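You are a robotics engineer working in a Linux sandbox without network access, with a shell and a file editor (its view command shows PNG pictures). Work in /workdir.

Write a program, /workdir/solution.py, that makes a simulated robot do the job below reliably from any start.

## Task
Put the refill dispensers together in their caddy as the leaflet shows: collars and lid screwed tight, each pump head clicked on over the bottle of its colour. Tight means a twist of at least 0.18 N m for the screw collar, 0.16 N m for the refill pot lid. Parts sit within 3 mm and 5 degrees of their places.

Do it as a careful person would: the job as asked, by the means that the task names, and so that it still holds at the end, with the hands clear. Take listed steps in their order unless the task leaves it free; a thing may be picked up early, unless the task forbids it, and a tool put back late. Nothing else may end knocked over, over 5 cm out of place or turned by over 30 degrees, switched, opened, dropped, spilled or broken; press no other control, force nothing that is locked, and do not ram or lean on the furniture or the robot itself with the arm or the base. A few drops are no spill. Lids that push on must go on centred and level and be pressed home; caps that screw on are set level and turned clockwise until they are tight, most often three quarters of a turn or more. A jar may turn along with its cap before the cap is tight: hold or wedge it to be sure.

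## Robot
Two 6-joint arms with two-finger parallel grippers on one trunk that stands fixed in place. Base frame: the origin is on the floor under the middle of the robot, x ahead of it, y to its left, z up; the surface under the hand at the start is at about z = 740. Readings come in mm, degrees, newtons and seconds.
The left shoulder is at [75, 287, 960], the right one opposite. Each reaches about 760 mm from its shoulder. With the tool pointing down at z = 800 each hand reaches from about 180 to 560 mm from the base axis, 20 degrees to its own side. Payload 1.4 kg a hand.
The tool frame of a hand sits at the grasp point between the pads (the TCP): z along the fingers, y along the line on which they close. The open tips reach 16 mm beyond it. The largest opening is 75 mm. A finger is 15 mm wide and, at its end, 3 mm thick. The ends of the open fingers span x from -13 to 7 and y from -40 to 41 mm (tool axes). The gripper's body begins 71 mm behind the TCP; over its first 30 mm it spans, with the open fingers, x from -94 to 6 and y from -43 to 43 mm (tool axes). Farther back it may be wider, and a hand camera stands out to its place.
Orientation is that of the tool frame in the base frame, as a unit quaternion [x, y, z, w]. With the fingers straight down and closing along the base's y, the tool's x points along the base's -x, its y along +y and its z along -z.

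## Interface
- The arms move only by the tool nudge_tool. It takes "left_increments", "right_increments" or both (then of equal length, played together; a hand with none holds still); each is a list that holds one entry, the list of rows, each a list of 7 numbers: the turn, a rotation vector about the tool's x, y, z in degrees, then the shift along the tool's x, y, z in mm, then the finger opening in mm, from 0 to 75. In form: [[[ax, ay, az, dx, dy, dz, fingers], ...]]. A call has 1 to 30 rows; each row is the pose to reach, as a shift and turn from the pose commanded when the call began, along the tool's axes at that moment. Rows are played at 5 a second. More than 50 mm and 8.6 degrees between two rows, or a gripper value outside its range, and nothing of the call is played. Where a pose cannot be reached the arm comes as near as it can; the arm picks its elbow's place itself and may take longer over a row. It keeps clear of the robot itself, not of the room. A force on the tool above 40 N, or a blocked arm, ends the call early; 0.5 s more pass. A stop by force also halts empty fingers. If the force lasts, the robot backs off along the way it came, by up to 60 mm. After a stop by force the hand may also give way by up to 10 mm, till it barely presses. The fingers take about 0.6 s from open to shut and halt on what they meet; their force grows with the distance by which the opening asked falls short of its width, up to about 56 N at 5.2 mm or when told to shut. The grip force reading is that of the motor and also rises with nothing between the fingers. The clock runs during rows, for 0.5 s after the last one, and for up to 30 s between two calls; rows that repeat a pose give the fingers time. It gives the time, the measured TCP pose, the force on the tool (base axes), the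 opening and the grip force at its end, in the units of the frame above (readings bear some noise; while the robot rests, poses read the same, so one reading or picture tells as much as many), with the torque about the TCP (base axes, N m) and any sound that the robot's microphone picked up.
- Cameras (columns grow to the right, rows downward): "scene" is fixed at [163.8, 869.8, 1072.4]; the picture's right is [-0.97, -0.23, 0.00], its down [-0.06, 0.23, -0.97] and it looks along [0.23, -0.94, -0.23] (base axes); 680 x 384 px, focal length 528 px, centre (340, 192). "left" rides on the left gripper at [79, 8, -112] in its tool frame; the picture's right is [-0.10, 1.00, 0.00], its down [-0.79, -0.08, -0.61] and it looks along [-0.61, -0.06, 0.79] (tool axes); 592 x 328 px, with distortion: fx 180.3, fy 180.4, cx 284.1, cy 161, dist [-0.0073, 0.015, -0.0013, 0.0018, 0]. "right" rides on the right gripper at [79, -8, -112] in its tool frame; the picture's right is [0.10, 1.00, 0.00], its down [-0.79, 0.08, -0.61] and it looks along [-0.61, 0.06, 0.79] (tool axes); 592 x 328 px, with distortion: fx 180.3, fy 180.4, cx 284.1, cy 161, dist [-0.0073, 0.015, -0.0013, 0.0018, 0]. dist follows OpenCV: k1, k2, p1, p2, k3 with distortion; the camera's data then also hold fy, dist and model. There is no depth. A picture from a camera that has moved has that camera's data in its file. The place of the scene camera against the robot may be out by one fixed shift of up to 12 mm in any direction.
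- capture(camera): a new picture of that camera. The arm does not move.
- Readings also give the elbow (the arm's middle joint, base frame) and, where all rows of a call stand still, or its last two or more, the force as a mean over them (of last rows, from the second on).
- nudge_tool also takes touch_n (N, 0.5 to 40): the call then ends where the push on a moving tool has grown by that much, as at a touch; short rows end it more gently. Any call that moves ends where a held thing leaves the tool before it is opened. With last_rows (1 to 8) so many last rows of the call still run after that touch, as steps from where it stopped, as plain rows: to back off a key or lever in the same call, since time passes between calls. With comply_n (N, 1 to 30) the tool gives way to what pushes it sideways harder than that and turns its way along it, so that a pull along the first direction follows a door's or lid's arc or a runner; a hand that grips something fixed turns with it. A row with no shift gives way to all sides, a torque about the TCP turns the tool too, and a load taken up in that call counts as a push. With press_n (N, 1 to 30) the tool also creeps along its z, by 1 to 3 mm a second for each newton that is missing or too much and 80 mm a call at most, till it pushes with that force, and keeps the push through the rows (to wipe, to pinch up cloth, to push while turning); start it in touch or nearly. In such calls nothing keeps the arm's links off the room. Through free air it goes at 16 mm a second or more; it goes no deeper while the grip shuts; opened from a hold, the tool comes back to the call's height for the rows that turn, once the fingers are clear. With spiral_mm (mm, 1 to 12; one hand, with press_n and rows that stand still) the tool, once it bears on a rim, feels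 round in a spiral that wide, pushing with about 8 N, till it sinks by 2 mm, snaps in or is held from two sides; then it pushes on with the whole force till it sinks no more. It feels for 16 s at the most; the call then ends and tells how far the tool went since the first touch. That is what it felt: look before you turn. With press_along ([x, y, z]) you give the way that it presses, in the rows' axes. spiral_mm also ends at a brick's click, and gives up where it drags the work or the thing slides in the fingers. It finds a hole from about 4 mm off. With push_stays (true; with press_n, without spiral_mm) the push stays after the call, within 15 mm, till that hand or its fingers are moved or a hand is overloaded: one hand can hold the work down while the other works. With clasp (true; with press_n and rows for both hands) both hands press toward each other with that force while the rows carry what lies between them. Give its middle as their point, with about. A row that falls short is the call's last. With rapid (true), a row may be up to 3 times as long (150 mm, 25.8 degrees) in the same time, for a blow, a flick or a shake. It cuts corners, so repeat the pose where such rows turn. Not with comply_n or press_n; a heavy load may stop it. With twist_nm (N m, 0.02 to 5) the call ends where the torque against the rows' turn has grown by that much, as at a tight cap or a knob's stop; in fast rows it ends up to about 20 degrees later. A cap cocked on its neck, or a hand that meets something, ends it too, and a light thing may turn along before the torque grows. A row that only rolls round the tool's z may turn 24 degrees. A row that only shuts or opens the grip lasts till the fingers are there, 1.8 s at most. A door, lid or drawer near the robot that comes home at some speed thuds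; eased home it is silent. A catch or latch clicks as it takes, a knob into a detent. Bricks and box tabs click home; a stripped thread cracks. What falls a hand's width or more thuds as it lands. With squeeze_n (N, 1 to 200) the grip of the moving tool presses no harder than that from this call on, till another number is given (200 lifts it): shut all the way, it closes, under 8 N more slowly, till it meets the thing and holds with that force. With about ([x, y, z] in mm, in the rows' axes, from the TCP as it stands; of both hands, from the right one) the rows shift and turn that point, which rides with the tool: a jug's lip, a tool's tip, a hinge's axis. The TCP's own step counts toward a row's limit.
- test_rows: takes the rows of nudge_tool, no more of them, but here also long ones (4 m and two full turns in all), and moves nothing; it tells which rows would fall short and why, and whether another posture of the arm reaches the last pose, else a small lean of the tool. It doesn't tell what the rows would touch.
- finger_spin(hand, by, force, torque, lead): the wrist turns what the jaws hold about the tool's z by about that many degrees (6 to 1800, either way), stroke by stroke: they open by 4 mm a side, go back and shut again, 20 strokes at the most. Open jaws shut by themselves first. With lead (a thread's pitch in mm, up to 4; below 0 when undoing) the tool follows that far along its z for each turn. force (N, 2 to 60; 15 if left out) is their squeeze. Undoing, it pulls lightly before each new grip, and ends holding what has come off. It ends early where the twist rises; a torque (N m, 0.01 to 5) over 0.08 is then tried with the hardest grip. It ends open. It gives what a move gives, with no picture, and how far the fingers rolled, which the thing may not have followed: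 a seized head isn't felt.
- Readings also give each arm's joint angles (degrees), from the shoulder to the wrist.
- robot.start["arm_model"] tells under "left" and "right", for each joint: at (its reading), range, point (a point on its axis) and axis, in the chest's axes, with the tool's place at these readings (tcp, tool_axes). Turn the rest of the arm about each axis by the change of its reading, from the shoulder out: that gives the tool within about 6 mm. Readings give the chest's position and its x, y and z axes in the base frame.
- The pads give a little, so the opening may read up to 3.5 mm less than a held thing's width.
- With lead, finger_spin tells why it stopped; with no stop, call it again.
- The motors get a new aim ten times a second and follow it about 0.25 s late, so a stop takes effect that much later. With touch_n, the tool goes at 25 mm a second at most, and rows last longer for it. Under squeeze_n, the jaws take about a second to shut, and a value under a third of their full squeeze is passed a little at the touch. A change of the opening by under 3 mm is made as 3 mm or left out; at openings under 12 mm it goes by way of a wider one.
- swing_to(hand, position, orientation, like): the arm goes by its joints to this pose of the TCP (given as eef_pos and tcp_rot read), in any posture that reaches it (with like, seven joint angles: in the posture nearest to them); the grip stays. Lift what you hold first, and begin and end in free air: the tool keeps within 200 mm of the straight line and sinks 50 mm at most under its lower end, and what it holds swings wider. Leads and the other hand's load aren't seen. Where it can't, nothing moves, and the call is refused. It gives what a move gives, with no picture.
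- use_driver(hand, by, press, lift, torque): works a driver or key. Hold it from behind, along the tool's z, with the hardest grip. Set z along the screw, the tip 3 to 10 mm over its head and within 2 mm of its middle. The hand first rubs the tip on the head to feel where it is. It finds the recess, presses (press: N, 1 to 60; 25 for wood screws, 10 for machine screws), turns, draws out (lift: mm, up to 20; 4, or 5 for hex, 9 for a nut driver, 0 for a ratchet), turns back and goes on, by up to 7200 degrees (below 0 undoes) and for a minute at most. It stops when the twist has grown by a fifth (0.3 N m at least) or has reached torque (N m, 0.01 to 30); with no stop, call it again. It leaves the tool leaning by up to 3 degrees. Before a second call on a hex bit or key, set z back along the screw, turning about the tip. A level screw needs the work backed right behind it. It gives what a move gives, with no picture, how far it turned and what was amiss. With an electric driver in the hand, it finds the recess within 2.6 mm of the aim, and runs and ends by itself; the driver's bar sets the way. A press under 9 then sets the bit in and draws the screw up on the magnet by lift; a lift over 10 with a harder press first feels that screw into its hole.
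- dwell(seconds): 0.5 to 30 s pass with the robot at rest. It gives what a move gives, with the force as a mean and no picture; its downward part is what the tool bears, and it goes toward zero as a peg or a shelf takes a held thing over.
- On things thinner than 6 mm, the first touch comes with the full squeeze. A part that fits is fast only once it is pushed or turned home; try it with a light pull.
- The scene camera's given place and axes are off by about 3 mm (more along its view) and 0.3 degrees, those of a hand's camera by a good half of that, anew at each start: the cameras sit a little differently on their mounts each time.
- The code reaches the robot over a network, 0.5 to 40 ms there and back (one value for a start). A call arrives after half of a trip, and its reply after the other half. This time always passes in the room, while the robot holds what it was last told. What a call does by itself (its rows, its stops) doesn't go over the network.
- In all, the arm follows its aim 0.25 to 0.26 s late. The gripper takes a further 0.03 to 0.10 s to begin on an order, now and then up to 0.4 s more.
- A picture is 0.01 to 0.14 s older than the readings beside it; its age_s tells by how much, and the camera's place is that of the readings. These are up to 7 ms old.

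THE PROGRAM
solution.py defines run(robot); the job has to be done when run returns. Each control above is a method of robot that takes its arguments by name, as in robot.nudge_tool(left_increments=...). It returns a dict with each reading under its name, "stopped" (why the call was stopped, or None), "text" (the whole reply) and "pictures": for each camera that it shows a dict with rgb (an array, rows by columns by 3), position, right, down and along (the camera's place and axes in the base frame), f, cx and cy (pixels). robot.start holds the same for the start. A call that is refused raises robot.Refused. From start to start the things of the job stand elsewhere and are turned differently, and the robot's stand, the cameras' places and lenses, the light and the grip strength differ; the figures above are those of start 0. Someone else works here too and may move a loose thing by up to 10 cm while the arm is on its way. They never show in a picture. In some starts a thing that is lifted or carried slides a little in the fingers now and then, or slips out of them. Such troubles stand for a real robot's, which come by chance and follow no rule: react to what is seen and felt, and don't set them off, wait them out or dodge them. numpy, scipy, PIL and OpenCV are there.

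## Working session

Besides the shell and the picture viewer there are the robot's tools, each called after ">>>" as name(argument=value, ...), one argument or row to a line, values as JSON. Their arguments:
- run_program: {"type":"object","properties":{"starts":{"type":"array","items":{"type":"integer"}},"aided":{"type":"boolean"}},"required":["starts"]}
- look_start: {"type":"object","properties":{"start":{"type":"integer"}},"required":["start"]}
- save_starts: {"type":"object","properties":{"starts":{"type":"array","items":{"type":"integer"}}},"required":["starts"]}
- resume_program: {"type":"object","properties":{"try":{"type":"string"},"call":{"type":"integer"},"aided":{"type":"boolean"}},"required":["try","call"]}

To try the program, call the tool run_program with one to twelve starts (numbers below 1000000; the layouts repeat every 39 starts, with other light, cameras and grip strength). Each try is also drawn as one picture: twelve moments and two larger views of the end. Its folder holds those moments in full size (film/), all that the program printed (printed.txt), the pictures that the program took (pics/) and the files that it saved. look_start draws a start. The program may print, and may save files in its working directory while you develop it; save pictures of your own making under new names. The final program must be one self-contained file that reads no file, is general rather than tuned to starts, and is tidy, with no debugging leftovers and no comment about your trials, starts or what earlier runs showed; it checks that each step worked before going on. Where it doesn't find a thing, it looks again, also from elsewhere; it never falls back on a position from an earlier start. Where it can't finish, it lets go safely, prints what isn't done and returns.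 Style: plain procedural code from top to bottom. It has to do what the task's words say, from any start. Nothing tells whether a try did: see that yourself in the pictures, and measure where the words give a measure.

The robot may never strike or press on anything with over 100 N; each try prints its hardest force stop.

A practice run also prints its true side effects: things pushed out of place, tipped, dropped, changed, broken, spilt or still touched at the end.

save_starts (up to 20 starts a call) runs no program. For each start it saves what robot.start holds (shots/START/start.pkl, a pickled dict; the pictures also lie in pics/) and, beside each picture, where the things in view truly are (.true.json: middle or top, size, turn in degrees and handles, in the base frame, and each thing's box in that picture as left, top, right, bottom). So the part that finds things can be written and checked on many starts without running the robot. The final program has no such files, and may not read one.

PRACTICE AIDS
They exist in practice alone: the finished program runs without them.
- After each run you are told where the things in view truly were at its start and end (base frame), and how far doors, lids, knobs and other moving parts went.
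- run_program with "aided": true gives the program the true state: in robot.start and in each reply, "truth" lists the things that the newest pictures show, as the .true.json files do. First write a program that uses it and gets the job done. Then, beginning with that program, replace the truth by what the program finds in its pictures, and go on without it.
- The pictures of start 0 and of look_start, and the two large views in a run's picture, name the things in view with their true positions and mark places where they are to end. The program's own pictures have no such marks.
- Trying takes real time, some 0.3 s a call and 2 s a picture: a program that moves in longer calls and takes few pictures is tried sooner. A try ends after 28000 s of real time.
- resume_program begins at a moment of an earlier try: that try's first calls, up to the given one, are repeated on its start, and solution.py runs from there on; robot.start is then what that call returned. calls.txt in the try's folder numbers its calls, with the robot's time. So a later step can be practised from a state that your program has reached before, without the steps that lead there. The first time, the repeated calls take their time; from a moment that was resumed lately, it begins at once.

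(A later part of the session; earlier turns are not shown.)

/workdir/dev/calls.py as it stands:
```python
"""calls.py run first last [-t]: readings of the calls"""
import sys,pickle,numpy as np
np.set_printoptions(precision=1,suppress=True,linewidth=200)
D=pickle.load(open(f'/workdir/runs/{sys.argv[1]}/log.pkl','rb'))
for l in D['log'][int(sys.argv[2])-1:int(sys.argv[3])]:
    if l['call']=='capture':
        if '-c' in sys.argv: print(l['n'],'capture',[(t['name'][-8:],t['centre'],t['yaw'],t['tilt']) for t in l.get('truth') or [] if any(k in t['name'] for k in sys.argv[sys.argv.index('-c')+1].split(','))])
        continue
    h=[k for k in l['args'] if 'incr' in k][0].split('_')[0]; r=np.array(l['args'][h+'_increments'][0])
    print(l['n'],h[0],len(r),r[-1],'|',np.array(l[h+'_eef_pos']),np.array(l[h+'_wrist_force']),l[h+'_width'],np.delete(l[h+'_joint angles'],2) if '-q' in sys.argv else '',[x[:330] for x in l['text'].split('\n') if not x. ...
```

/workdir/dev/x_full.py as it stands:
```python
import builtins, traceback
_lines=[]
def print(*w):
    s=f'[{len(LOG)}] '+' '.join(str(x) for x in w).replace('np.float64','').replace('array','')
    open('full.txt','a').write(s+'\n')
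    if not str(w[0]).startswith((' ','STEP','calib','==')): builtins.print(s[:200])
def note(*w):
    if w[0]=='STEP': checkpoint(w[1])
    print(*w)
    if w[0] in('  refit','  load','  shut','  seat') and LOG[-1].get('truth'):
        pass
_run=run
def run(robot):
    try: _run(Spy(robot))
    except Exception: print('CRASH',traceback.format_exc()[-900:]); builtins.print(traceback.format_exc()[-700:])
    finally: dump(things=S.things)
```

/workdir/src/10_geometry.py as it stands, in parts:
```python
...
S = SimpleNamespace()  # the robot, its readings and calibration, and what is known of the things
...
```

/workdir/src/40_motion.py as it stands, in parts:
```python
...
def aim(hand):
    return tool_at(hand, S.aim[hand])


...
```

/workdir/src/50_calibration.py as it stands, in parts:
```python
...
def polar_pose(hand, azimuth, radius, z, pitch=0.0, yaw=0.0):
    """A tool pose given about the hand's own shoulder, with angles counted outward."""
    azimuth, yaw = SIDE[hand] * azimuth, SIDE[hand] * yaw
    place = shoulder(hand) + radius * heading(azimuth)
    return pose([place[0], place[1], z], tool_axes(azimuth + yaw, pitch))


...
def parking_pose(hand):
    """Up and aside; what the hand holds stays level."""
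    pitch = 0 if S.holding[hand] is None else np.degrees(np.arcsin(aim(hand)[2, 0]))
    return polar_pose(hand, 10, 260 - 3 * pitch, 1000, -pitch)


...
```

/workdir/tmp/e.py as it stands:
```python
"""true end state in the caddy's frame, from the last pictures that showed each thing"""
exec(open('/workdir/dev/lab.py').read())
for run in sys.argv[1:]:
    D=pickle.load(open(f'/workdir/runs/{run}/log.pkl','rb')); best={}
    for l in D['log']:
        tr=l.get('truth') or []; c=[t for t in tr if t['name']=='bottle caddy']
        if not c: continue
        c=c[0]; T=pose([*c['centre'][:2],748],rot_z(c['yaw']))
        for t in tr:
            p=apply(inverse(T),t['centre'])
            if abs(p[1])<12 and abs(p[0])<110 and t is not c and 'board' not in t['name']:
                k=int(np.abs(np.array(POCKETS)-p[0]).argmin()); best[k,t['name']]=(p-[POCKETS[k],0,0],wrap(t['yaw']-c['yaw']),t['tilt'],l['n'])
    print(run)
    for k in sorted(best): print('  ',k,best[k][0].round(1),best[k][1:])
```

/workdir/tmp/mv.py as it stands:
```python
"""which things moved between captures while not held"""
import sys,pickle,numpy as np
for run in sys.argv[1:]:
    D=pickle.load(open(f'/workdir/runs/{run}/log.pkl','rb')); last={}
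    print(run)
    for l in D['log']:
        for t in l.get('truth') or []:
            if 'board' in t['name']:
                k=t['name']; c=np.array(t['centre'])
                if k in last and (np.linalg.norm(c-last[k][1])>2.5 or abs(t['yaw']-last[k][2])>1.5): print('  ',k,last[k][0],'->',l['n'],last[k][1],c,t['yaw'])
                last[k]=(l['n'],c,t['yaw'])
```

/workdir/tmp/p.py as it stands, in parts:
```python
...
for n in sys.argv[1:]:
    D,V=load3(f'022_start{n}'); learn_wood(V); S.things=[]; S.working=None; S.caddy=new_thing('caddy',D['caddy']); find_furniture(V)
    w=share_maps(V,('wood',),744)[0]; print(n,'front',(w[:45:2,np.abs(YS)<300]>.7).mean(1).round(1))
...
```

```bash
cd /workdir && python3 - <<'E'
def sub(path, old, new):
    s=open(path).read(); assert s.count(old)==1,(path,old[:50],s.count(old)); open(path,'w').write(s.replace(old,new))
sub('src/50_calibration.py','''    pitch = 0 if S.holding[hand] is None else np.degrees(np.arcsin(aim(hand)[2, 0]))
    return polar_pose(hand, 10, 260 - 3 * pitch, 1000, -pitch)
''','''    pitch = 0 if S.holding[hand] is None else max(-np.degrees(np.arcsin(aim(hand)[2, 0])), 0)
    return polar_pose(hand, 10, 260 + 3 * pitch, 1000, pitch)
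''')
sub('tmp/p.py','S.working=None;','S.working=None; S.holding=dict(left=None,right=None);')
E
export OMP_NUM_THREADS=1; python3 tmp/p.py 6 30 15 2>&1 | cut -c1-170 | grep -v '^\['
```

```text
6 front [0.  0.  0.  0.1 0.  0.  0.  0.  0.  0.  0.  0.  0.  0.  0.1 0.  0.1 0.5 1.  1.  1.  1.  1. ]
  caddy None [471. -49. 755.] 9 11 1.5 r 270,7.5 270,7.5 [315. -15.] t0 tot inf view 0.5 right time 0.1 0.0 0.0
0.5418884905811104 [315. -15.] 90.0
  pot gold [421. 291. 776.] 22 11 4.8 l 180,0.0 270,0.0 [315.  78.] t0 tot inf view 0.5 left time 0.1 0.0 0.0
  bottle green [616. 165. 787.] 4 36 3.9 l 270,30.0 180,30.0 [ 315. -108.] t0 tot inf view 0.8 left time 0.1 0.0 0.0
  bottle blue [488. 337. 795.] 28 29 2.2 l 0,15.0 180,15.0 [315. -46.] t0 tot inf view 0.5 left time 0.1 0.0 0.0
  bottle pink [522. 217. 795.] 14 27 2.4 l 270,15.0 180,15.0 [315.  16.] t0 tot inf view 0.5 left time 0.1 0.0 0.0
  insert white [ 528. -225.  813.] 67 197 0.9 r 90,15.0 270,15.0 [ 315. -108.] t0 tot inf view 3.0 right time 0.5 0.0 0.1
  insert white [ 529. -295.  813.] 81 197 0.9 r 90,15.0 285,15.0 [315. -46.] t0 tot inf view 3.0 right time 0.8 0.0 0.1
  insert white [ 530. -365.  813.] 70 216 1.1 r 75,15.0 285,15.0 [315.  16.] t0 tot inf view 3.0 right time 0.9 0.0 0.1
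  collar gold [ 384. -380.  756.] 181 227 0.1 r 315,0.0 270,0.0 [ 315. -108.] t0 tot inf view 0.5 right time 1.0 0.0 0.0
     ('right', 0, np.float64(-158.0224036473275), np.float64(51.977596352672506))
  collar gold [ 417. -217.  756.] 130 256 0.3 r 345,7.5 285,7.5 [315. -46.] t0 tot inf view 0.5 right time 1.5 0.0 0.0
     ('left', 0, np.float64(-248.60999994093387), np.float64(-38.609999940933875))
  collar gold [ 457. -346.  756.] 90 271 1.2 r 240,0.0 270,0.0 [315.  16.] t0 tot inf view 0.5 right time 1.2 0.0 0.0
     ('left', 0, np.float64(-243.07973483049864), np.float64(-33.07973483049864))
  head green [ 446. -292.  757.] 41 54 2.3 r 65,22.5 65,22.5 [ 420. -330.] t0 tot 2.9 view 0.5 right time 0.2 5.7 0.0
  head blue [ 613. -312.  749.] 4 64 5.8 r 278,22.5 278,22.5 [315. -46.] t0 tot inf view 0.5 right time 0.2 0.0 0.0
  head pink [ 371. -291.  757.] 74 65 1.7 r 65,0.0 65,0.0 [315.  16.] t0 tot inf view 0.5 right time 0.2 0.0 0.0
  lid gold [432. 221. 756.] 175 120 1.4 l 315,0.0 315,0.0 [315.  78.] t0 tot inf view 0.5 left time 1.0 0.0 0.0
     ('right', 0, np.float64(-56.50372741911257), np.float64(55.99627258088743))
30 front [0.  0.  0.1 0.  0.  0.  0.  0.  0.  0.  0.  0.  0.  0.  0.  0.  0.  0.2 1.  1.  1.  1.  1. ]
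  caddy None [502. -14. 755.] 7 11 2.2 l 90,22.5 90,22.5 [ 405. -105.] t0 tot 3.4 view 0.5 right time 0.1 0.3 0.0
0.46961860897128316 [315. -15.] 90.0
  pot gold [409. 230. 776.] 17 12 7.2 l 270,7.5 270,7.5 [315.  78.] t0 tot inf view 0.5 left time 0.1 0.0 0.0
  bottle green [496. 223. 795.] 30 34 0.8 l 270,7.5 270,7.5 [ 315. -108.] t0 tot inf view 0.5 left time 0.1 0.0 0.0
  bottle blue [503. 334. 795.] 31 31 2.2 l 270,15.0 180,15.0 [315. -46.] t0 tot inf view 0.5 left time 0.1 0.0 0.0
  bottle pink [606. 194. 787.] 8 28 4.2 l 270,30.0 180,30.0 [315.  16.] t0 tot inf view 0.8 left time 0.1 0.0 0.0
  insert white [ 529. -376.  812.] 76 201 0.8 r 75,15.0 270,15.0 [ 315. -108.] t0 tot inf view 3.0 right time 0.6 0.0 0.1
  insert white [ 529. -306.  812.] 87 206 0.8 r 90,15.0 285,15.0 [315. -46.] t0 tot inf view 3.0 right time 0.9 0.0 0.1
  insert white [ 530. -236.  812.] 86 234 0.8 r 105,15.0 285,15.0 [315.  16.] t0 tot inf view 3.0 right time 1.0 0.0 0.1
  collar gold [ 470. -288.  756.] 38 229 4.3 r 315,30.0 315,30.0 [ 315. -108.] t0 tot inf view 0.5 right time 1.1 0.0 0.0
     ('right', 0, np.float64(-158.0224036473275), np.float64(51.977596352672506))
  collar gold [ 473. -224.  756.] 41 260 2.1 r 90,-15.0 255,-15.0 [315. -46.] t0 tot inf view 0.8 right time 1.4 0.0 0.0
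     ('left', 0, np.float64(-248.60999994093387), np.float64(-38.609999940933875))
  collar gold [ 626. -375.  748.] 10 285 2.5 r 30,22.5 285,22.5 [315.  16.] t0 tot inf view 0.6 right time 1.1 0.0 0.0
     ('left', 0, np.float64(-243.07973483049864), np.float64(-33.07973483049864))
  head green [ 390. -260.  757.] 67 55 0.2 r 278,0.0 278,0.0 [ 315. -108.] t0 tot inf view 0.5 right time 0.3 0.0 0.0
  head blue [ 626. -289.  749.] 2 65 9.6 r 346.5,37.5 346.5,37.5 [ 420. -300.] t0 tot 10.1 view 0.5 right time 0.2 5.3 0.0
  head pink [ 344. -290.  749.] 19 70 4.2 r 193.5,7.5 193.5,7.5 [ 405. -315.] t0 tot 4.8 view 0.5 right time 0.2 5.4 0.0
  lid gold [411. 117. 748.] 85 125 1.4 l 300,0.0 315,0.0 [315.  78.] t0 tot inf view 0.5 left time 1.1 0.0 0.0
     ('right', 0, np.float64(-56.50372741911257), np.float64(55.99627258088743))
15 front [0.  0.  0.  0.2 0.  0.  0.  0.  0.  0.2 1.  1.  1.  1.  1.  1.  1.  1.  1.  1.  1.  1.  1. ]
  caddy None [401.  36. 755.] 12 8 1.7 l 270,7.5 270,7.5 [315.  15.] t0 tot inf view 0.5 right time 0.1 0.0 0.0
0.9633595849102553 [315.  15.] 90.0
  pot gold [340. 326. 776.] 22 11 4.1 l 0,0.0 270,0.0 [315. 108.] t0 tot inf view 0.5 left time 0.1 0.0 0.0
  bottle green [354. 243. 795.] 39 34 0.4 l 180,0.0 270,0.0 [315. -78.] t0 tot inf view 0.5 left time 0.1 0.0 0.0
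  bottle blue [459. 367. 795.] 36 31 2.2 l 0,15.0 180,15.0 [315. -16.] t0 tot inf view 0.5 left time 0.1 0.0 0.0
  bottle pink [571. 339. 787.] 21 27 2.3 l 0,15.0 180,15.0 [315.  46.] t0 tot inf view 0.5 left time 0.1 0.0 0.0
  insert white [ 482. -185.  813.] 122 218 0.7 r 105,15.0 270,15.0 [315. -78.] t0 tot inf view 3.0 right time 0.7 0.0 0.1
  insert white [ 482. -255.  813.] 131 235 0.7 r 90,7.5 285,7.5 [315. -16.] t0 tot inf view 3.0 right time 1.0 0.0 0.1
  insert white [ 482. -325.  813.] 139 232 0.8 r 90,15.0 285,15.0 [315.  46.] t0 tot inf view 3.0 right time 0.9 0.0 0.1
  collar gold [ 341. -349.  756.] 173 265 0.1 r 330,0.0 270,0.0 [315. -78.] t0 tot inf view 0.5 right time 1.0 0.0 0.0
     ('left', 0, np.float64(-250.99627258088742), np.float64(-40.99627258088742))
  collar gold [ 430. -248.  756.] 26 265 5.2 r 0,37.5 315,37.5 [315. -16.] t0 tot inf view 0.8 right time 1.3 0.0 0.0
     ('left', 0, np.float64(-246.09778797118082), np.float64(-36.09778797118082))
  collar gold [ 431. -174.  756.] 21 273 3.3 r 120,-7.5 255,-7.5 [315.  46.] t0 tot inf view 0.8 right time 1.3 0.0 0.0
     ('left', 0, np.float64(-239.88743476267865), np.float64(-29.88743476267865))
  head green [ 395. -341.  757.] 49 64 2.3 r 278,15.0 278,15.0 [315. -78.] t0 tot inf view 0.5 right time 0.2 0.0 0.0
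  head blue [ 569. -348.  749.] 15 66 4.6 r 65,7.5 65,7.5 [315. -16.] t0 tot inf view 0.5 right time 0.3 0.0 0.0
  head pink [ 376. -179.  757.] 34 68 2.5 r 262,-7.5 262,-7.5 [315.  46.] t0 tot inf view 0.5 right time 0.4 0.0 0.0
  lid gold [401. 321. 756.] 187 118 1.3 l 0,0.0 315,0.0 [315. 108.] t0 tot inf view 0.5 left time 0.9 0.0 0.0
     ('right', 0, np.float64(-54.5053832080835), np.float64(57.9946167919165))
```

```bash
cd /workdir && python3 dev/build.py dev/dbg.py dev/x_full.py
```

```text
2069 lines
```

>>> run_program(
  starts=[39,42,49,54,55,65,44,69],
  aided=true,
)

```text
start 39: the program ran to its end; ended at 1060 s after 562 calls; force stops 0; side effects: none; picture: runs/026_start39/film.png
truly, at the start (base frame, mm): bottle caddy middle [355.0, 92.0, 755.0], turned 122.0 degrees; cleanser dispenser middle [424.0, 272.0, 796.0], turned -136.0 degrees; pump insert middle [412.0, -140.0, 812.0], turned -86.0 degrees; toner dispenser middle [410.0, 415.0, 795.0], turned -90.0 degrees; pump insert middle [417.0, -209.0, 812.0], turned -86.0 degrees; lotion dispenser middle [518.0, 269.0, 787.0], turned -94.0 degrees; pump insert middle [421.0, -279.0, 812.0], turned -86.0 degrees; refill pot middle [299.0, 331.0, 776.0], turned -112.0 degrees; screw collar middle [342.0, -144.0, 756.0], turned -86.0 degrees; pump head middle [351.0, -293.0, 757.0], turned -136.0 degrees; screw collar middle [526.0, -303.0, 748.0], turned -88.0 degrees; pump head middle [348.0, -232.0, 757.0], turned 159.0 degrees; screw collar middle [513.0, -156.0, 748.0], turned -93.0 degrees; pump head middle [246.0, -131.0, 757.0], turned -86.0 degrees; refill pot lid middle [430.0, 351.0, 756.0], turned -168.0 degrees; pump board middle [352.0, -214.0,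 789.0], turned -86.0 degrees
truly, at the end (base frame, mm): bottle caddy middle [322.0, 60.0, 755.0], turned 91.0 degrees; cleanser dispenser middle [324.0, -33.0, 795.0], turned -91.0 degrees; pump insert middle [323.0, -33.0, 816.0], turned -84.0 degrees; toner dispenser middle [323.0, 29.0, 795.0], turned 180.0 degrees; pump insert middle [322.0, 28.0, 816.0], turned -88.0 degrees; lotion dispenser middle [321.0, 91.0, 795.0], turned -179.0 degrees; pump insert middle [321.0, 92.0, 816.0], turned -59.0 degrees; refill pot middle [321.0, 154.0, 776.0], turned -89.0 degrees; screw collar middle [324.0, -33.0, 838.0], turned 66.0 degrees; pump head middle [351.0, -293.0, 757.0], turned -136.0 degrees; screw collar middle [522.0, -303.0, 748.0], turned -88.0 degrees; pump head middle [347.0, -232.0, 757.0], turned 159.0 degrees; screw collar middle [323.0, 29.0, 838.0], turned 160.0 degrees; pump head middle [246.0, -131.0, 757.0], turned -86.0 degrees; refill pot lid middle [430.0, 351.0, 756.0], turned -168.0 degrees; bottle board middle [365.0, 350.0, 745.0], turned -90.0 degrees
[491] a collar on the pink bottle: the hand does not get down to it
[505] a collar on the pink bottle: the hand does not get down to it
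[519] a collar on the pink bottle: the hand does not get down to it
[532] a collar on the pink bottle: the hand does not get down to it
[545] a collar on the pink bottle: the hand does not get down to it
[559] a collar on the pink bottle: the hand does not get down to it
[562] Not done: a collar on the pink bottle; the green head on its bottle; the blue head on its bottle; the pink head on its bottle; the lid on the pot

start 42: the program ran to its end; ended at 1136 s after 600 calls; force stops 0; side effects: none; picture: runs/026_start42/film.png
truly, at the start (base frame, mm): bottle caddy middle [406.0, 44.0, 755.0], turned 10.0 degrees; cleanser dispenser middle [505.0, 281.0, 795.0], turned 166.0 degrees; pump insert middle [480.0, -135.0, 812.0], turned -90.0 degrees; toner dispenser middle [437.0, 420.0, 795.0], turned -109.0 degrees; pump insert middle [480.0, -205.0, 812.0], turned -90.0 degrees; lotion dispenser middle [478.0, 357.0, 795.0], turned -80.0 degrees; pump insert middle [480.0, -275.0, 812.0], turned -90.0 degrees; refill pot middle [383.0, 381.0, 776.0], turned -80.0 degrees; screw collar middle [410.0, -135.0, 756.0], turned -90.0 degrees; pump head middle [531.0, -217.0, 749.0], turned -94.0 degrees; screw collar middle [567.0, -296.0, 748.0], turned 175.0 degrees; pump head middle [338.0, -210.0, 757.0], turned -162.0 degrees; screw collar middle [397.0, -297.0, 756.0], turned 79.0 degrees; pump head middle [303.0, -91.0, 749.0], turned 82.0 degrees; refill pot lid middle [412.0, 321.0, 756.0], turned -107.0 degrees; bottle board middle [434.0, 349.0, 745.0], turned -80.0 degrees
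truly, at the end (base frame, mm): bottle caddy middle [307.0, 80.0, 755.0], turned 91.0 degrees; cleanser dispenser middle [309.0, -13.0, 795.0], turned -179.0 degrees; pump insert middle [305.0, 110.0, 816.0], turned -90.0 degrees; toner dispenser middle [308.0, 49.0, 795.0], turned 91.0 degrees; pump insert middle [307.0, 48.0, 816.0], turned -87.0 degrees; lotion dispenser middle [306.0, 111.0, 795.0], turned -179.0 degrees; pump insert middle [309.0, -14.0, 816.0], turned -71.0 degrees; refill pot middle [306.0, 173.0, 776.0], turned 1.0 degrees; screw collar middle [308.0, 49.0, 838.0], turned -177.0 degrees; pump head middle [530.0, -218.0, 749.0], turned -93.0 degrees; screw collar middle [559.0, -295.0, 748.0], turned 178.0 degrees; pump head middle [336.0, -209.0, 757.0], turned -163.0 degrees; screw collar middle [309.0, -13.0, 838.0], turned 131.0 degrees; pump head middle [302.0, -91.0, 749.0], turned 82.0 degrees; refill pot lid middle [412.0, 321.0, 756.0], turned -107.0 degrees; bottle board middle [434.0, 349.0, 745.0], turned -80.0 degrees
solution.py:1321: RuntimeWarning: invalid value encountered in log
  light = np.log(sample(view.image.mean(2), project(view.lens, view.camera, face), cv2.INTER_CUBIC) + 4)
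[246] an insert into the green bottle: the fingers shut to 0 mm instead of 12 mm
[439] a collar on the blue bottle: it is not where it was
[535] a collar on the pink bottle: the hand does not get down to it
[548] a collar on the pink bottle: the hand does not get down to it
[561] a collar on the pink bottle: the hand does not get down to it
[574] a collar on the pink bottle: the hand does not get down to it
[588] a collar on the pink bottle: the hand does not get down to it
[597] a collar on the pink bottle: it is not where it was
[600] Not done: a collar on the pink bottle; the green head on its bottle; the blue head on its bottle; the pink head on its bottle; the lid on the pot

start 49: the program ran to its end; ended at 1594 s after 805 calls; force stops 0; side effects: none; picture: runs/026_start49/film.png
truly, at the start (base frame, mm): bottle caddy middle [464.0, -113.0, 755.0], turned 14.0 degrees; cleanser dispenser middle [508.0, 120.0, 795.0], turned -94.0 degrees; pump insert middle [530.0, -285.0, 812.0], turned -90.0 degrees; toner dispenser middle [510.0, 265.0, 795.0], turned -90.0 degrees; pump insert middle [530.0, -355.0, 812.0], turned -90.0 degrees; lotion dispenser middle [614.0, 145.0, 787.0], turned 1.0 degrees; pump insert middle [530.0, -425.0, 812.0], turned -90.0 degrees; refill pot middle [420.0, 240.0, 776.0], turned -90.0 degrees; screw collar middle [460.0, -285.0, 756.0], turned -90.0 degrees; pump head middle [381.0, -356.0, 757.0], turned -145.0 degrees; screw collar middle [460.0, -355.0, 756.0], turned -90.0 degrees; pump head middle [463.0, -406.0, 757.0], turned 23.0 degrees; screw collar middle [619.0, -371.0, 748.0], turned 129.0 degrees; pump head middle [375.0, -283.0, 757.0], turned 172.0 degrees; refill pot lid middle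 [420.0, 160.0, 756.0], turned -90.0 degrees; bottle board middle [465.0, 200.0, 745.0], turned -90.0 degrees
truly, at the end (base frame, mm): bottle caddy middle [320.0, 3.0, 755.0], turned 102.0 degrees; cleanser dispenser middle [338.0, -89.0, 795.0], turned -79.0 degrees; pump insert middle [314.0, 34.0, 816.0], turned -54.0 degrees; toner dispenser middle [326.0, -28.0, 795.0], turned -170.0 degrees; pump insert middle [326.0, -28.0, 816.0], turned -84.0 degrees; lotion dispenser middle [314.0, 34.0, 795.0], turned -78.0 degrees; pump insert middle [339.0, -88.0, 816.0], turned -68.0 degrees; refill pot middle [301.0, 94.0, 776.0], turned 12.0 degrees; screw collar middle [326.0, -28.0, 838.0], turned 166.0 degrees; pump head middle [377.0, -355.0, 757.0], turned -143.0 degrees; screw collar middle [338.0, -89.0, 838.0], turned 0.0 degrees; pump head middle [460.0, -402.0, 757.0], turned 24.0 degrees; screw collar middle [314.0, 34.0, 838.0], turned -102.0 degrees; pump head middle [368.0, -282.0, 757.0], turned 174.0 degrees; refill pot lid middle [420.0, 160.0, 756.0], turned -90.0 degrees; pump board middle [460.0, -352.0, 789.0], turned -88.0 degrees
[290] an insert into the blue bottle: the fingers shut to 21 mm instead of 12 mm
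[309] an insert into the blue bottle: the fingers shut to 21 mm instead of 12 mm
[325] an insert into the blue bottle: the fingers shut to 21 mm instead of 12 mm
[338] an insert into the blue bottle: the fingers shut to 21 mm instead of 12 mm
[351] an insert into the blue bottle: the fingers shut to 21 mm instead of 12 mm
[588] a collar on the pink bottle: the hand does not get down to it
[599] a collar on the pink bottle: it is not where it was
[607] a collar on the pink bottle: it is not where it was
[616] a collar on the pink bottle: something is in the way
[624] a collar on the pink bottle: it is not where it was
[732] the green head on its bottle: the hand does not get down to it
[746] the green head on its bottle: the hand does not get down to it
[760] the green head on its bottle: the hand does not get down to it
[775] the green head on its bottle: the hand does not get down to it
[788] the green head on its bottle: the hand does not get down to it
[802] the green head on its bottle: the hand does not get down to it
[805] Not done: the green head on its bottle; the blue head on its bottle; the pink head on its bottle; the lid on the pot

start 54: the program ran to its end; ended at 1075 s after 573 calls; force stops 0; side effects: none; picture: runs/026_start54/film.png
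truly, at the start (base frame, mm): bottle caddy middle [401.0, 36.0, 755.0], turned -16.0 degrees; cleanser dispenser middle [355.0, 243.0, 795.0], turned -102.0 degrees; pump insert middle [480.0, -185.0, 812.0], turned -90.0 degrees; toner dispenser middle [460.0, 365.0, 795.0], turned -90.0 degrees; pump insert middle [480.0, -255.0, 812.0], turned -90.0 degrees; lotion dispenser middle [572.0, 338.0, 787.0], turned -150.0 degrees; pump insert middle [480.0, -325.0, 812.0], turned -90.0 degrees; refill pot middle [341.0, 325.0, 776.0], turned -92.0 degrees; screw collar middle [429.0, -174.0, 756.0], turned -36.0 degrees; pump head middle [398.0, -333.0, 757.0], turned 146.0 degrees; screw collar middle [339.0, -347.0, 756.0], turned 79.0 degrees; pump head middle [560.0, -354.0, 749.0], turned 144.0 degrees; screw collar middle [428.0, -248.0, 756.0], turned 75.0 degrees; pump head middle [377.0, -187.0, 757.0], turned 24.0 degrees; refill pot lid middle [401.0, 320.0, 756.0], turned -92.0 degrees; pump board middle [415.0, -255.0, 789.0], turned -90.0 degrees
truly, at the end (base frame, mm): bottle caddy middle [321.0, 18.0, 755.0], turned 91.0 degrees; cleanser dispenser middle [323.0, -75.0, 795.0], turned -89.0 degrees; pump insert middle [320.0, 48.0, 816.0], turned -90.0 degrees; toner dispenser middle [322.0, -13.0, 795.0], turned -179.0 degrees; pump insert middle [322.0, -14.0, 816.0], turned -74.0 degrees; lotion dispenser middle [320.0, 50.0, 795.0], turned 91.0 degrees; pump insert middle [322.0, -75.0, 816.0], turned -93.0 degrees; refill pot middle [320.0, 112.0, 776.0], turned -89.0 degrees; screw collar middle [429.0, -174.0, 756.0], turned -36.0 degrees; pump head middle [398.0, -333.0, 757.0], turned 146.0 degrees; screw collar middle [323.0,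 -75.0, 838.0], turned 77.0 degrees; pump head middle [560.0, -354.0, 749.0], turned 144.0 degrees; screw collar middle [365.0, -226.0, 756.0], turned 67.0 degrees; pump head middle [377.0, -186.0, 757.0], turned 24.0 degrees; refill pot lid middle [401.0, 320.0, 756.0], turned -92.0 degrees; bottle board middle [415.0, 300.0, 745.0], turned -90.0 degrees
[390] a collar on the blue bottle: it is not where it was
[426] a collar on the blue bottle: the caddy is not to be seen
[462] a collar on the blue bottle: the caddy is not to be seen
[498] a collar on the blue bottle: the caddy is not to be seen
[534] a collar on the blue bottle: the caddy is not to be seen
[570] a collar on the blue bottle: the caddy is not to be seen
[573] Not done: a collar on the blue bottle; a collar on the pink bottle; the green head on its bottle; the blue head on its bottle; the pink head on its bottle; the lid on the pot

start 55: the program ran to its end; ended at 1616 s after 817 calls; force stops 0; side effects: none; picture: runs/026_start55/film.png
truly, at the start (base frame, mm): bottle caddy middle [432.0, 40.0, 755.0], turned 149.0 degrees; cleanser dispenser middle [441.0, 281.0, 795.0], turned 95.0 degrees; pump insert middle [480.0, -135.0, 812.0], turned -90.0 degrees; toner dispenser middle [460.0, 415.0, 795.0], turned -90.0 degrees; pump insert middle [480.0, -205.0, 812.0], turned -90.0 degrees; lotion dispenser middle [361.0, 323.0, 795.0], turned 161.0 degrees; pump insert middle [480.0, -275.0, 812.0], turned -90.0 degrees; refill pot middle [370.0, 390.0, 776.0], turned -90.0 degrees; screw collar middle [410.0, -135.0, 756.0], turned -90.0 degrees; pump head middle [554.0, -194.0, 749.0], turned -11.0 degrees; screw collar middle [435.0, -185.0, 756.0], turned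 1.0 degrees; pump head middle [336.0, -260.0, 757.0], turned -112.0 degrees; screw collar middle [420.0, -259.0, 756.0], turned -121.0 degrees; pump head middle [267.0, -195.0, 747.0], turned -103.0 degrees; refill pot lid middle [563.0, 299.0, 748.0], turned -74.0 degrees; pump board middle [415.0, -205.0, 789.0], turned -90.0 degrees
truly, at the end (base frame, mm): bottle caddy middle [299.0, 62.0, 755.0], turned 90.0 degrees; cleanser dispenser middle [298.0, -31.0, 795.0], turned 89.0 degrees; pump insert middle [299.0, 93.0, 816.0], turned -90.0 degrees; toner dispenser middle [299.0, 31.0, 795.0], turned 180.0 degrees; pump insert middle [299.0, 30.0, 816.0], turned -99.0 degrees; lotion dispenser middle [299.0, 93.0, 795.0], turned 88.0 degrees; pump insert middle [298.0, -31.0, 816.0], turned -71.0 degrees; refill pot middle [299.0, 155.0, 776.0], turned 179.0 degrees; screw collar middle [298.0, -31.0, 838.0], turned 130.0 degrees; pump head middle [307.0, -31.0, 871.0], turned 88.0 degrees; screw collar middle [299.0, 93.0, 838.0], turned 18.0 degrees; pump head middle [308.0, 30.0, 871.0], turned 90.0 degrees; screw collar middle [299.0, 31.0, 838.0], turned -107.0 degrees; pump head middle [368.0, -166.0, 755.0], turned 0.0 degrees; refill pot lid middle [563.0, 299.0, 748.0], turned -74.0 degrees; bottle board middle [415.0, 350.0, 745.0], turned -90.0 degrees
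[68] the caddy to a handy place: it is not where it was
[585] the green head on its bottle: the hand does not get down to it
[689] the pink head on its bottle: the hand does not get down to it
[712] the pink head on its bottle: the arm has been stopped
[731] the pink head on its bottle: the hand does not get down to it
[749] the pink head on its bottle: the hand does not get down to it
[795] the pink head on its bottle: the hand does not get down to it
[814] the pink head on its bottle: the hand does not get down to it
[817] Not done: the pink head on its bottle; the lid on the pot

start 65: the program ran to its end; ended at 965 s after 513 calls; force stops 0; side effects: none; picture: runs/026_start65/film.png
truly, at the start (base frame, mm): bottle caddy middle [470.0, 69.0, 755.0], turned -26.0 degrees; cleanser dispenser middle [526.0, 265.0, 795.0], turned -99.0 degrees; pump insert middle [530.0, -135.0, 812.0], turned -90.0 degrees; toner dispenser middle [470.0, 415.0, 795.0], turned 144.0 degrees; pump insert middle [530.0, -205.0, 812.0], turned -90.0 degrees; lotion dispenser middle [471.0, 259.0, 795.0], turned 174.0 degrees; pump insert middle [530.0, -275.0, 812.0], turned -90.0 degrees; refill pot middle [434.0, 345.0, 776.0], turned -22.0 degrees; screw collar middle [460.0, -135.0, 756.0], turned -90.0 degrees; pump head middle [385.0, -192.0, 757.0], turned -9.0 degrees; screw collar middle [624.0, -180.0, 748.0], turned -145.0 degrees; pump head middle [430.0, -232.0, 757.0], turned -138.0 degrees; screw collar middle [625.0, -281.0, 748.0], turned 32.0 degrees; pump head middle [503.0, -353.0, 747.0], turned 6.0 degrees; refill pot lid middle [410.0, 282.0, 756.0], turned -85.0 degrees; bottle board middle [491.0, 336.0, 745.0], turned -99.0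 degrees
truly, at the end (base frame, mm): bottle caddy middle [275.0, -6.0, 755.0], turned 77.0 degrees; cleanser dispenser middle [255.0, -97.0, 795.0], turned -103.0 degrees; pump insert middle [255.0, -97.0, 816.0], turned -102.0 degrees; toner dispenser middle [268.0, -36.0, 795.0], turned -12.0 degrees; pump insert middle [268.0, -35.0, 816.0], turned -97.0 degrees; lotion dispenser middle [282.0, 24.0, 795.0], turned 77.0 degrees; pump insert middle [282.0, 23.0, 816.0], turned -79.0 degrees; refill pot middle [294.0, 85.0, 776.0], turned -103.0 degrees; screw collar middle [255.0, -97.0, 838.0], turned 123.0 degrees; pump head middle [382.0, -192.0, 757.0], turned -8.0 degrees; screw collar middle [380.0, -380.0, 748.0], turned 123.0 degrees; pump head middle [428.0, -230.0, 757.0], turned -137.0 degrees; screw collar middle [625.0, -281.0, 748.0], turned 32.0 degrees; pump head middle [503.0, -353.0, 747.0], turned 6.0 degrees; refill pot lid middle [410.0, 282.0, 756.0], turned -85.0 degrees; bottle board middle [491.0, 336.0, 745.0], turned -99.0 degrees
[408] a collar on the blue bottle: no grip takes it there
[414] a collar on the blue bottle: no grip takes it there
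[420] a collar on the blue bottle: no grip takes it there
[426] a collar on the blue bottle: no grip takes it there
[465] a collar on the blue bottle: no hand can get a view of the place
[510] a collar on the blue bottle: the caddy is not to be seen
[513] Not done: a collar on the blue bottle; a collar on the pink bottle; the green head on its bottle; the blue head on its bottle; the pink head on its bottle; the lid on the pot

start 44: the program ran to its end; ended at 1859 s after 1079 calls; force stops 0; side effects: none; picture: runs/026_start44/film.png
truly, at the start (base frame, mm): bottle caddy middle [443.0, 62.0, 755.0], turned -95.0 degrees; cleanser dispenser middle [460.0, 285.0, 795.0], turned -90.0 degrees; pump insert middle [480.0, -135.0, 812.0], turned -90.0 degrees; toner dispenser middle [460.0, 415.0, 795.0], turned -90.0 degrees; pump insert middle [480.0, -205.0, 812.0], turned -90.0 degrees; lotion dispenser middle [571.0, 306.0, 787.0], turned 39.0 degrees; pump insert middle [480.0, -275.0, 812.0], turned -90.0 degrees; refill pot middle [389.0, 383.0, 776.0], turned 100.0 degrees; screw collar middle [410.0, -135.0, 756.0], turned -90.0 degrees; pump head middle [375.0, -203.0, 757.0], turned 147.0 degrees; screw collar middle [435.0, -201.0, 756.0], turned -96.0 degrees; pump head middle [347.0, -275.0, 757.0], turned -90.0 degrees; screw collar middle [423.0, -284.0, 756.0], turned 42.0 degrees; pump head middle [303.0, -174.0, 749.0], turned 61.0 degrees; refill pot lid middle [541.0, 226.0, 748.0], turned -99.0 degrees; pump board middle [415.0, -205.0, 789.0], turned -90.0 degrees
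truly, at the end (base frame, mm): bottle caddy middle [322.0, 62.0, 755.0], turned 81.0 degrees; cleanser dispenser middle [308.0, -30.0, 795.0], turned -99.0 degrees; pump insert middle [327.0, 92.0, 816.0], turned -115.0 degrees; toner dispenser middle [317.0, 32.0, 795.0], turned 171.0 degrees; pump insert middle [317.0, 31.0, 816.0], turned -101.0 degrees; lotion dispenser middle [327.0, 93.0, 795.0], turned -99.0 degrees; pump insert middle [307.0, -29.0, 816.0], turned -87.0 degrees; refill pot middle [337.0, 154.0, 776.0], turned -9.0 degrees; screw collar middle [308.0, -30.0, 838.0], turned 133.0 degrees; pump head middle [316.0, -30.0, 871.0], turned 80.0 degrees; screw collar middle [327.0, 93.0, 838.0], turned -62.0 degrees; pump head middle [384.0, -152.0, 757.0], turned -171.0 degrees; screw collar middle [317.0, 32.0, 838.0], turned -68.0 degrees; pump head middle [303.0, -174.0, 749.0], turned 61.0 degrees; refill pot lid middle [541.0, 226.0, 748.0], turned -99.0 degrees; bottle board middle [415.0, 350.0, 745.0], turned -90.0 degrees
[552] a collar on the pink bottle: the caddy is not where it was
[588] a collar on the pink bottle: the caddy is not to be seen
[760] the blue head on its bottle: it does not go in
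[831] the blue head on its bottle: it does not go in
[849] the blue head on its bottle: it is not where it was
[919] the blue head on its bottle: it does not go in
[992] the blue head on its bottle: it does not go in
[1069] the blue head on its bottle: it does not go in
[1079] Not done: the blue head on its bottle; the pink head on its bottle; the lid on the pot

start 69: the program ran to its end; ended at 1462 s after 721 calls; force stops 0; side effects: none; picture: runs/026_start69/film.png
truly, at the start (base frame, mm): bottle caddy middle [502.0, -14.0, 755.0], turned -90.0 degrees; cleanser dispenser middle [494.0, 221.0, 795.0], turned 161.0 degrees; pump insert middle [530.0, -235.0, 812.0], turned -90.0 degrees; toner dispenser middle [501.0, 332.0, 795.0], turned 13.0 degrees; pump insert middle [530.0, -305.0, 812.0], turned -90.0 degrees; lotion dispenser middle [604.0, 194.0, 787.0], turned 40.0 degrees; pump insert middle [530.0, -375.0, 812.0], turned -90.0 degrees; refill pot middle [407.0, 228.0, 776.0], turned -149.0 degrees; screw collar middle [474.0, -224.0, 756.0], turned -91.0 degrees; pump head middle [397.0, -267.0, 757.0], turned 48.0 degrees; screw collar middle [472.0, -287.0, 756.0], turned -117.0 degrees; pump head middle [620.0, -291.0, 749.0], turned -60.0 degrees; screw collar middle [627.0, -372.0, 748.0], turned -2.0 degrees; pump head middle [346.0, -283.0, 749.0], turned 177.0 degrees; refill pot lid middle [410.0, 116.0, 748.0], turned 165.0 degrees; pump board middle [465.0, -305.0, 789.0], turned -90.0 degrees
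truly, at the end (base frame, mm): bottle caddy middle [305.0, -52.0, 755.0], turned 92.0 degrees; cleanser dispenser middle [309.0, -144.0, 795.0], turned 92.0 degrees; pump insert middle [304.0, -22.0, 816.0], turned -86.0 degrees; toner dispenser middle [306.0, -83.0, 795.0], turned -89.0 degrees; pump insert middle [306.0, -83.0, 816.0], turned -94.0 degrees; lotion dispenser middle [304.0, -21.0, 795.0], turned 1.0 degrees; pump insert middle [309.0, -145.0, 816.0], turned -71.0 degrees; refill pot middle [302.0, 41.0, 776.0], turned -88.0 degrees; screw collar middle [306.0, -83.0, 838.0], turned 128.0 degrees; pump head middle [317.0, -145.0, 871.0], turned 93.0 degrees; screw collar middle [309.0, -144.0, 838.0], turned -79.0 degrees; pump head middle [610.0, -294.0, 749.0], turned -61.0 degrees; screw collar middle [304.0, -21.0, 838.0], turned -32.0 degrees; pump head middle [346.0, -283.0, 749.0], turned 177.0 degrees; refill pot lid middle [410.0, 116.0, 748.0], turned 165.0 degrees; pump board middle [465.0, -305.0, 789.0], turned -90.0 degrees
[592] the green head on its bottle: the hand does not get down to it
[646] the blue head on its bottle: the hand does not get down to it
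[661] the blue head on its bottle: the hand does not get down to it
[675] the blue head on its bottle: a pose is out of reach
[689] the blue head on its bottle: a pose is out of reach
[703] the blue head on its bottle: a pose is out of reach
[718] the blue head on its bottle: the hand does not get down to it
[721] Not done: the blue head on its bottle; the pink head on its bottle; the lid on the pot
```

```bash
cd /workdir && export OMP_NUM_THREADS=1 && sed -n '/STEP a collar on the pink/,$p' runs/026_start39/full.txt | cut -c1-200 | head -24; python3 dev/calls.py 026_start39 482 492 -q | cut -c1-260; for s in 42 49 55 69; do echo == $s; grep -B7 'does not get down' runs/026_start$s/full.txt | grep 'plan\|down' | cut -c1-200; done
```

```text
[482] STEP a collar on the pink bottle
[484]   find collar gold [(0.87, 0.88, [513.0, -310.0], 0), (0.47, 0.88, [513.0, -310.0], 180), (0.42, 0.84, [499.0, -310.0], 90)]
[484]  plan collar gold [ 512.78 -310.13  748.5 ] 0 19 58 261 [((0.7), 'right', (15, (7.5)), (285, (7.5)), ([313.62,  90.27, 835.28]))] inf
[486]   refit collar 75 0.87 0.014 [-0.32  1.19  0.01  0.    0.   -0.  ]
[486]   refit collar 75 0.87 0.014 [-0.   -0.    0.01  0.    0.   -0.  ]
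[488]   refit collar 75 0.88 0.011 [-0.92 -1.15  0.    0.   -0.    0.  ]
[488]   refit collar 150 0.81 0.009 [ 0.59  0.66 -0.32 -0.    0.    0.  ]
[491] a collar on the pink bottle: the hand does not get down to it
[496]   refit caddy 28 0.88 -0.0 [ 0.46  1.32 -0.04  0.    0.   -0.3 ]
[498]   find collar gold [(0.88, 0.88, [513.0, -310.0], 0), (0.5, 0.88, [513.0, -310.0], 180), (0.36, 0.86, [499.0, -311.0], 90)]
[498]  plan collar gold [ 513.09 -310.22  748.5 ] 0 52 59 259 [((0.9), 'right', (0, (7.5)), (285, (7.5)), ([314.25,  91.59, 835.24]))] inf
[500]   refit collar 75 0.88 0.007 [-1.03  0.12  0.   -0.   -0.01 -0.  ]
[500]   refit collar 75 0.88 0.007 [-0.   -0.    0.   -0.   -0.01 -0.  ]
[502]   refit collar 75 0.81 0.014 [-1.41 -0.33  0.01 -0.    0.01 -0.  ]
[502]   refit collar 148 0.78 0.004 [ 0.79  0.42 -0.22  0.   -0.   -0.  ]
[505] a collar on the pink bottle: the hand does not get down to it
[510]   refit caddy 26 0.85 -0.0 [ 0.2  -0.52 -0.04  0.    0.   -0.02]
[512]   find collar gold [(0.87, 0.89, [513.0, -310.0], 0), (0.48, 0.89, [513.0, -310.0], 180), (0.42, 0.86, [498.0, -310.0], 90)]
[512]  plan collar gold [ 513.22 -310.15  748.5 ] 0 8 65 259 [((1.1), 'right', (60, (7.5)), (285, (7.5)), ([314.47,  91.07, 835.21]))] inf
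[514]   refit collar 73 0.84 0.004 [-0.77  0.32  0.    0.   -0.01  0.  ]
[514]   refit collar 73 0.85 0.004 [ 0.   -0.    0.    0.   -0.01  0.  ]
[516]   refit collar 75 0.86 0.014 [-0.55 -0.45  0.01  0.    0.   -0.  ]
[516]   refit collar 148 0.86 0.013 [ 0.29  0.24 -0.12 -0.   -0.   -0.  ]
[519] a collar on the pink bottle: the hand does not get down to it
483 r 26 [  14.4  -22.2   45.2   98.4 -389.7   29.7   75. ] | [ 533.4 -294.4  872.1] [0.1 0.9 0.4] 75.0 [ 1.8 30.9 92.4 27.3 93.5  0.9] ["right joints allow a turn about the tool's z of: [120.0, -120.0]"]
485 r 12 [-10.3  17.1 -35.   38.   -7.1  50.1  47. ] | [ 523.9 -304.9  808.5] [ 4.4  0.6 -0.6] 46.9 [  1.9  48.1  75.3  45.8  88.7 -33.5] ["right joints allow a turn about the tool's z of: [160.0, -80.0]"]
487 r 7 [-0.4  0.1 -0.4  4.7  6.9 35.7 47. ] | [ 523.2 -302.4  773.8] [-0.1 -0.1  1.1] 46.9 [  2.2  51.6  77.2  40.8  88.5 -33.6] ["right joints allow a turn about the tool's z of: [160.0, -80.0]"]
489 r 7 [ 0.3 -0.2 -0.   0.8 -0.8 10.8 47. ] | [ 523.  -302.4  761.9] [ 2.7 -0.7  0.9] 46.9 [  2.2  52.6  78.3  38.5  88.5 -33.9] ["right joints allow a turn about the tool's z of: [160.0, -80.0]"]
490 r 3 [-0.2  0.4  0.1  1.6  1.  -0.3 47. ] | [ 521.7 -302.4  760.7] [-2.5 -0.5  0.7] 46.9 [  2.1  52.8  78.2  38.7  88.3 -33.9] ["right joints allow a turn about the tool's z of: [160.0, -80.0]"]
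491 r 3 [ 0.2  0.2  0.   0.4 -0.7 -0.1 47. ] | [ 521.7 -302.4  760.6] [-3.6  0.5  1.1] 46.9 [  2.1  52.9  78.   39.   88.4 -33.9] ["right joints allow a turn about the tool's z of: [160.0, -80.0]"]
492 r 2 [ 0.1 -0.3  0.6  4.  -0.4 -2.2 47. ] | [ 521.7 -304.3  760.5] [3.7 0.9 0. ] 46.9 [  1.9  52.4  79.1  37.9  88.4 -33.8] ["right joints allow a turn about the tool's z of: [160.0, -80.0]"]
== 42
[528]  plan collar gold [ 564.99 -303.36  748.5 ] 0 15 55 244 [((1.0), 'right', (15, (15.0)), (285, (15.0)), ([311.14, 110.6 , 835.76]))] inf
[535] a collar on the pink bottle: the hand does not get down to it
[541]  plan collar gold [ 563.72 -303.66  748.5 ] 0 19 50 241 [((1.2), 'right', (30, (15.0)), (285, (15.0)), ([311.9 , 111.73, 835.76]))] inf
[548] a collar on the pink bottle: the hand does not get down to it
[554]  plan collar gold [ 564.02 -303.62  748.5 ] 0 40 54 239 [((1.5), 'right', (30, (15.0)), (285, (15.0)), ([312.32, 112.67, 835.78]))] inf
[561] a collar on the pink bottle: the hand does not get down to it
[567]  plan collar gold [ 561.71 -302.23  748.5 ] 0 32 56 240 [((1.4), 'right', (255, (15.0)), (285, (15.0)), ([311.96, 111.08, 835.79]))] inf
[574] a collar on the pink bottle: the hand does not get down to it
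[581]  plan collar gold [ 560.12 -303.05  748.5 ] 0 -7 56 241 [((1.8), 'right', (270, (15.0)), (285, (15.0)), ([311.98, 112.18, 835.79]))] inf
[588] a collar on the pink bottle: the hand does not get down to it
== 49
[581]  plan collar gold [ 606.35 -385.14  748.5 ] 0 48 5 266 [((4.4), 'right', (240, (30.0)), (315, (30.0)), ([308.4 ,  29.68, 835.49]))] inf
[588] a collar on the pink bottle: the hand does not get down to it
[725]  plan head green [ 367.94 -369.55  757.  ] 0 -143 69 52 [((7.2), 'right', (65, (-22.5)), (65, (-22.5)), ([329.32, -91.33, 866.36]))] inf
[732] the green head on its bottle: the hand does not get down to it
[739]  plan head green [ 367.87 -369.02  757.  ] 0 -144 68 52 [((12.2), 'right', (65, (-22.5)), (65, (-22.5)), ([329.61, -90.37, 866.3 ]))] inf
[746] the green head on its bottle: the hand does not get down to it
[753]  plan head green [ 367.48 -369.37  757.  ] 0 -143 68 52 [((17.2), 'right', (65, (-22.5)), (65, (-22.5)), ([329.93, -90.2 , 866.27])), ((0.6), 'right', (115, (0.0)), (115, (0.0)), ([ 405., -360.,
[760] the green head on its bottle: the hand does not get down to it
[767]  plan head green [ 367.7  -369.51  757.  ] 0 -149 69 52 [((4.6), 'right', (262, (-15.0)), (262, (-15.0)), ([330.01, -89.88, 866.21]))] inf
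[775] the green head on its bottle: the hand does not get down to it
[781]  plan head green [ 367.5  -368.93  757.  ] 0 -144 68 52 [((17.2), 'right', (65, (-22.5)), (65, (-22.5)), ([329.77, -90.05, 866.13])), ((1.3), 'right', (90, (-7.5)), (90, (-7.5)), ([ 405., -360.,
[788] the green head on its bottle: the hand does not get down to it
[795]  plan head green [ 367.27 -369.4   757.  ] 0 -144 68 52 [((17.3), 'right', (65, (-22.5)), (65, (-22.5)), ([330.29, -90.36, 866.03])), ((0.8), 'right', (65, (0.0)), (65, (0.0)), ([ 405., -345.,  
[802] the green head on its bottle: the hand does not get down to it
== 55
[577]  plan head green [ 568.12 -189.39  749.  ] 0 -12 18 57 [((1.5), 'right', (278, (0.0)), (278, (0.0)), ([310.21, -30.18, 866.54]))] inf
[585] the green head on its bottle: the hand does not get down to it
[682]  plan head pink [ 282.27 -186.53  748.99] 90 -104 5 53 [((4.9), 'right', (13.5, (-105.0)), (13.5, (-105.0)), ([ 379.5 , -142.21,  756.99]))] 89.89960387010225
[689] the pink head on its bottle: the hand does not get down to it
[724]  plan head pink [ 289.76 -192.03  748.99] 90 -115 4 54 [((14.8), 'right', (13.5, (-97.5)), (13.5, (-97.5)), ([ 375.  , -156.  ,  756.99]))] 99.78423181145575
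[731] the pink head on its bottle: the hand does not get down to it
[742]  plan head pink [ 289.28 -191.68  748.99] 90 -114 4 53 [((17.2), 'right', (13.5, (-120.0)), (13.5, (-120.0)), ([ 405.  , -231.  ,  756.99]))] 102.20115105641213
[749] the pink head on its bottle: the hand does not get down to it
[787]  plan head pink [ 372.99 -166.51  756.99] 90 0 16 54 [((10.4), 'right', (193.5, (52.5)), (193.5, (45.0)), ([ 390., -180.,  748.]))] 11.708702848038017
[795] the pink head on its bottle: the hand does not get down to it
[806]  plan head pink [ 373.22 -166.67  756.99] 90 1 16 53 [((15.4), 'right', (193.5, (52.5)), (193.5, (45.0)), ([ 390., -180.,  748.]))] 16.683132938074703
[814] the pink head on its bottle: the hand does not get down to it
== 69
[585]  plan head green [ 382.42 -271.99  757.  ] 0 46 53 43 [((0.2), 'right', (278, (0.0)), (278, (0.0)), ([ 300.86, -154.32,  866.4 ]))] inf
[592] the green head on its bottle: the hand does not get down to it
[639]  plan head blue [ 618.73 -307.09  749.  ] 0 -63 1 57 [((11.5), 'right', (346.5, (45.0)), (346.5, (45.0)), ([ 420., -300.,  748.]))] 12.170120934579055
[646] the blue head on its bottle: the hand does not get down to it
[653]  plan head blue [ 617.66 -306.18  749.  ] 0 -61 2 57 [((14.6), 'right', (346.5, (37.5)), (346.5, (37.5)), ([ 420., -300.,  748.]))] 15.317299766593152
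[661] the blue head on its bottle: the hand does not get down to it
[710]  plan head blue [ 616.78 -306.37  749.  ] 0 -61 2 57 [((34.7), 'right', (346.5, (37.5)), (346.5, (37.5)), ([ 420., -300.,  748.]))] 35.41198952768428
[718] the blue head on its bottle: the hand does not get down to it
```

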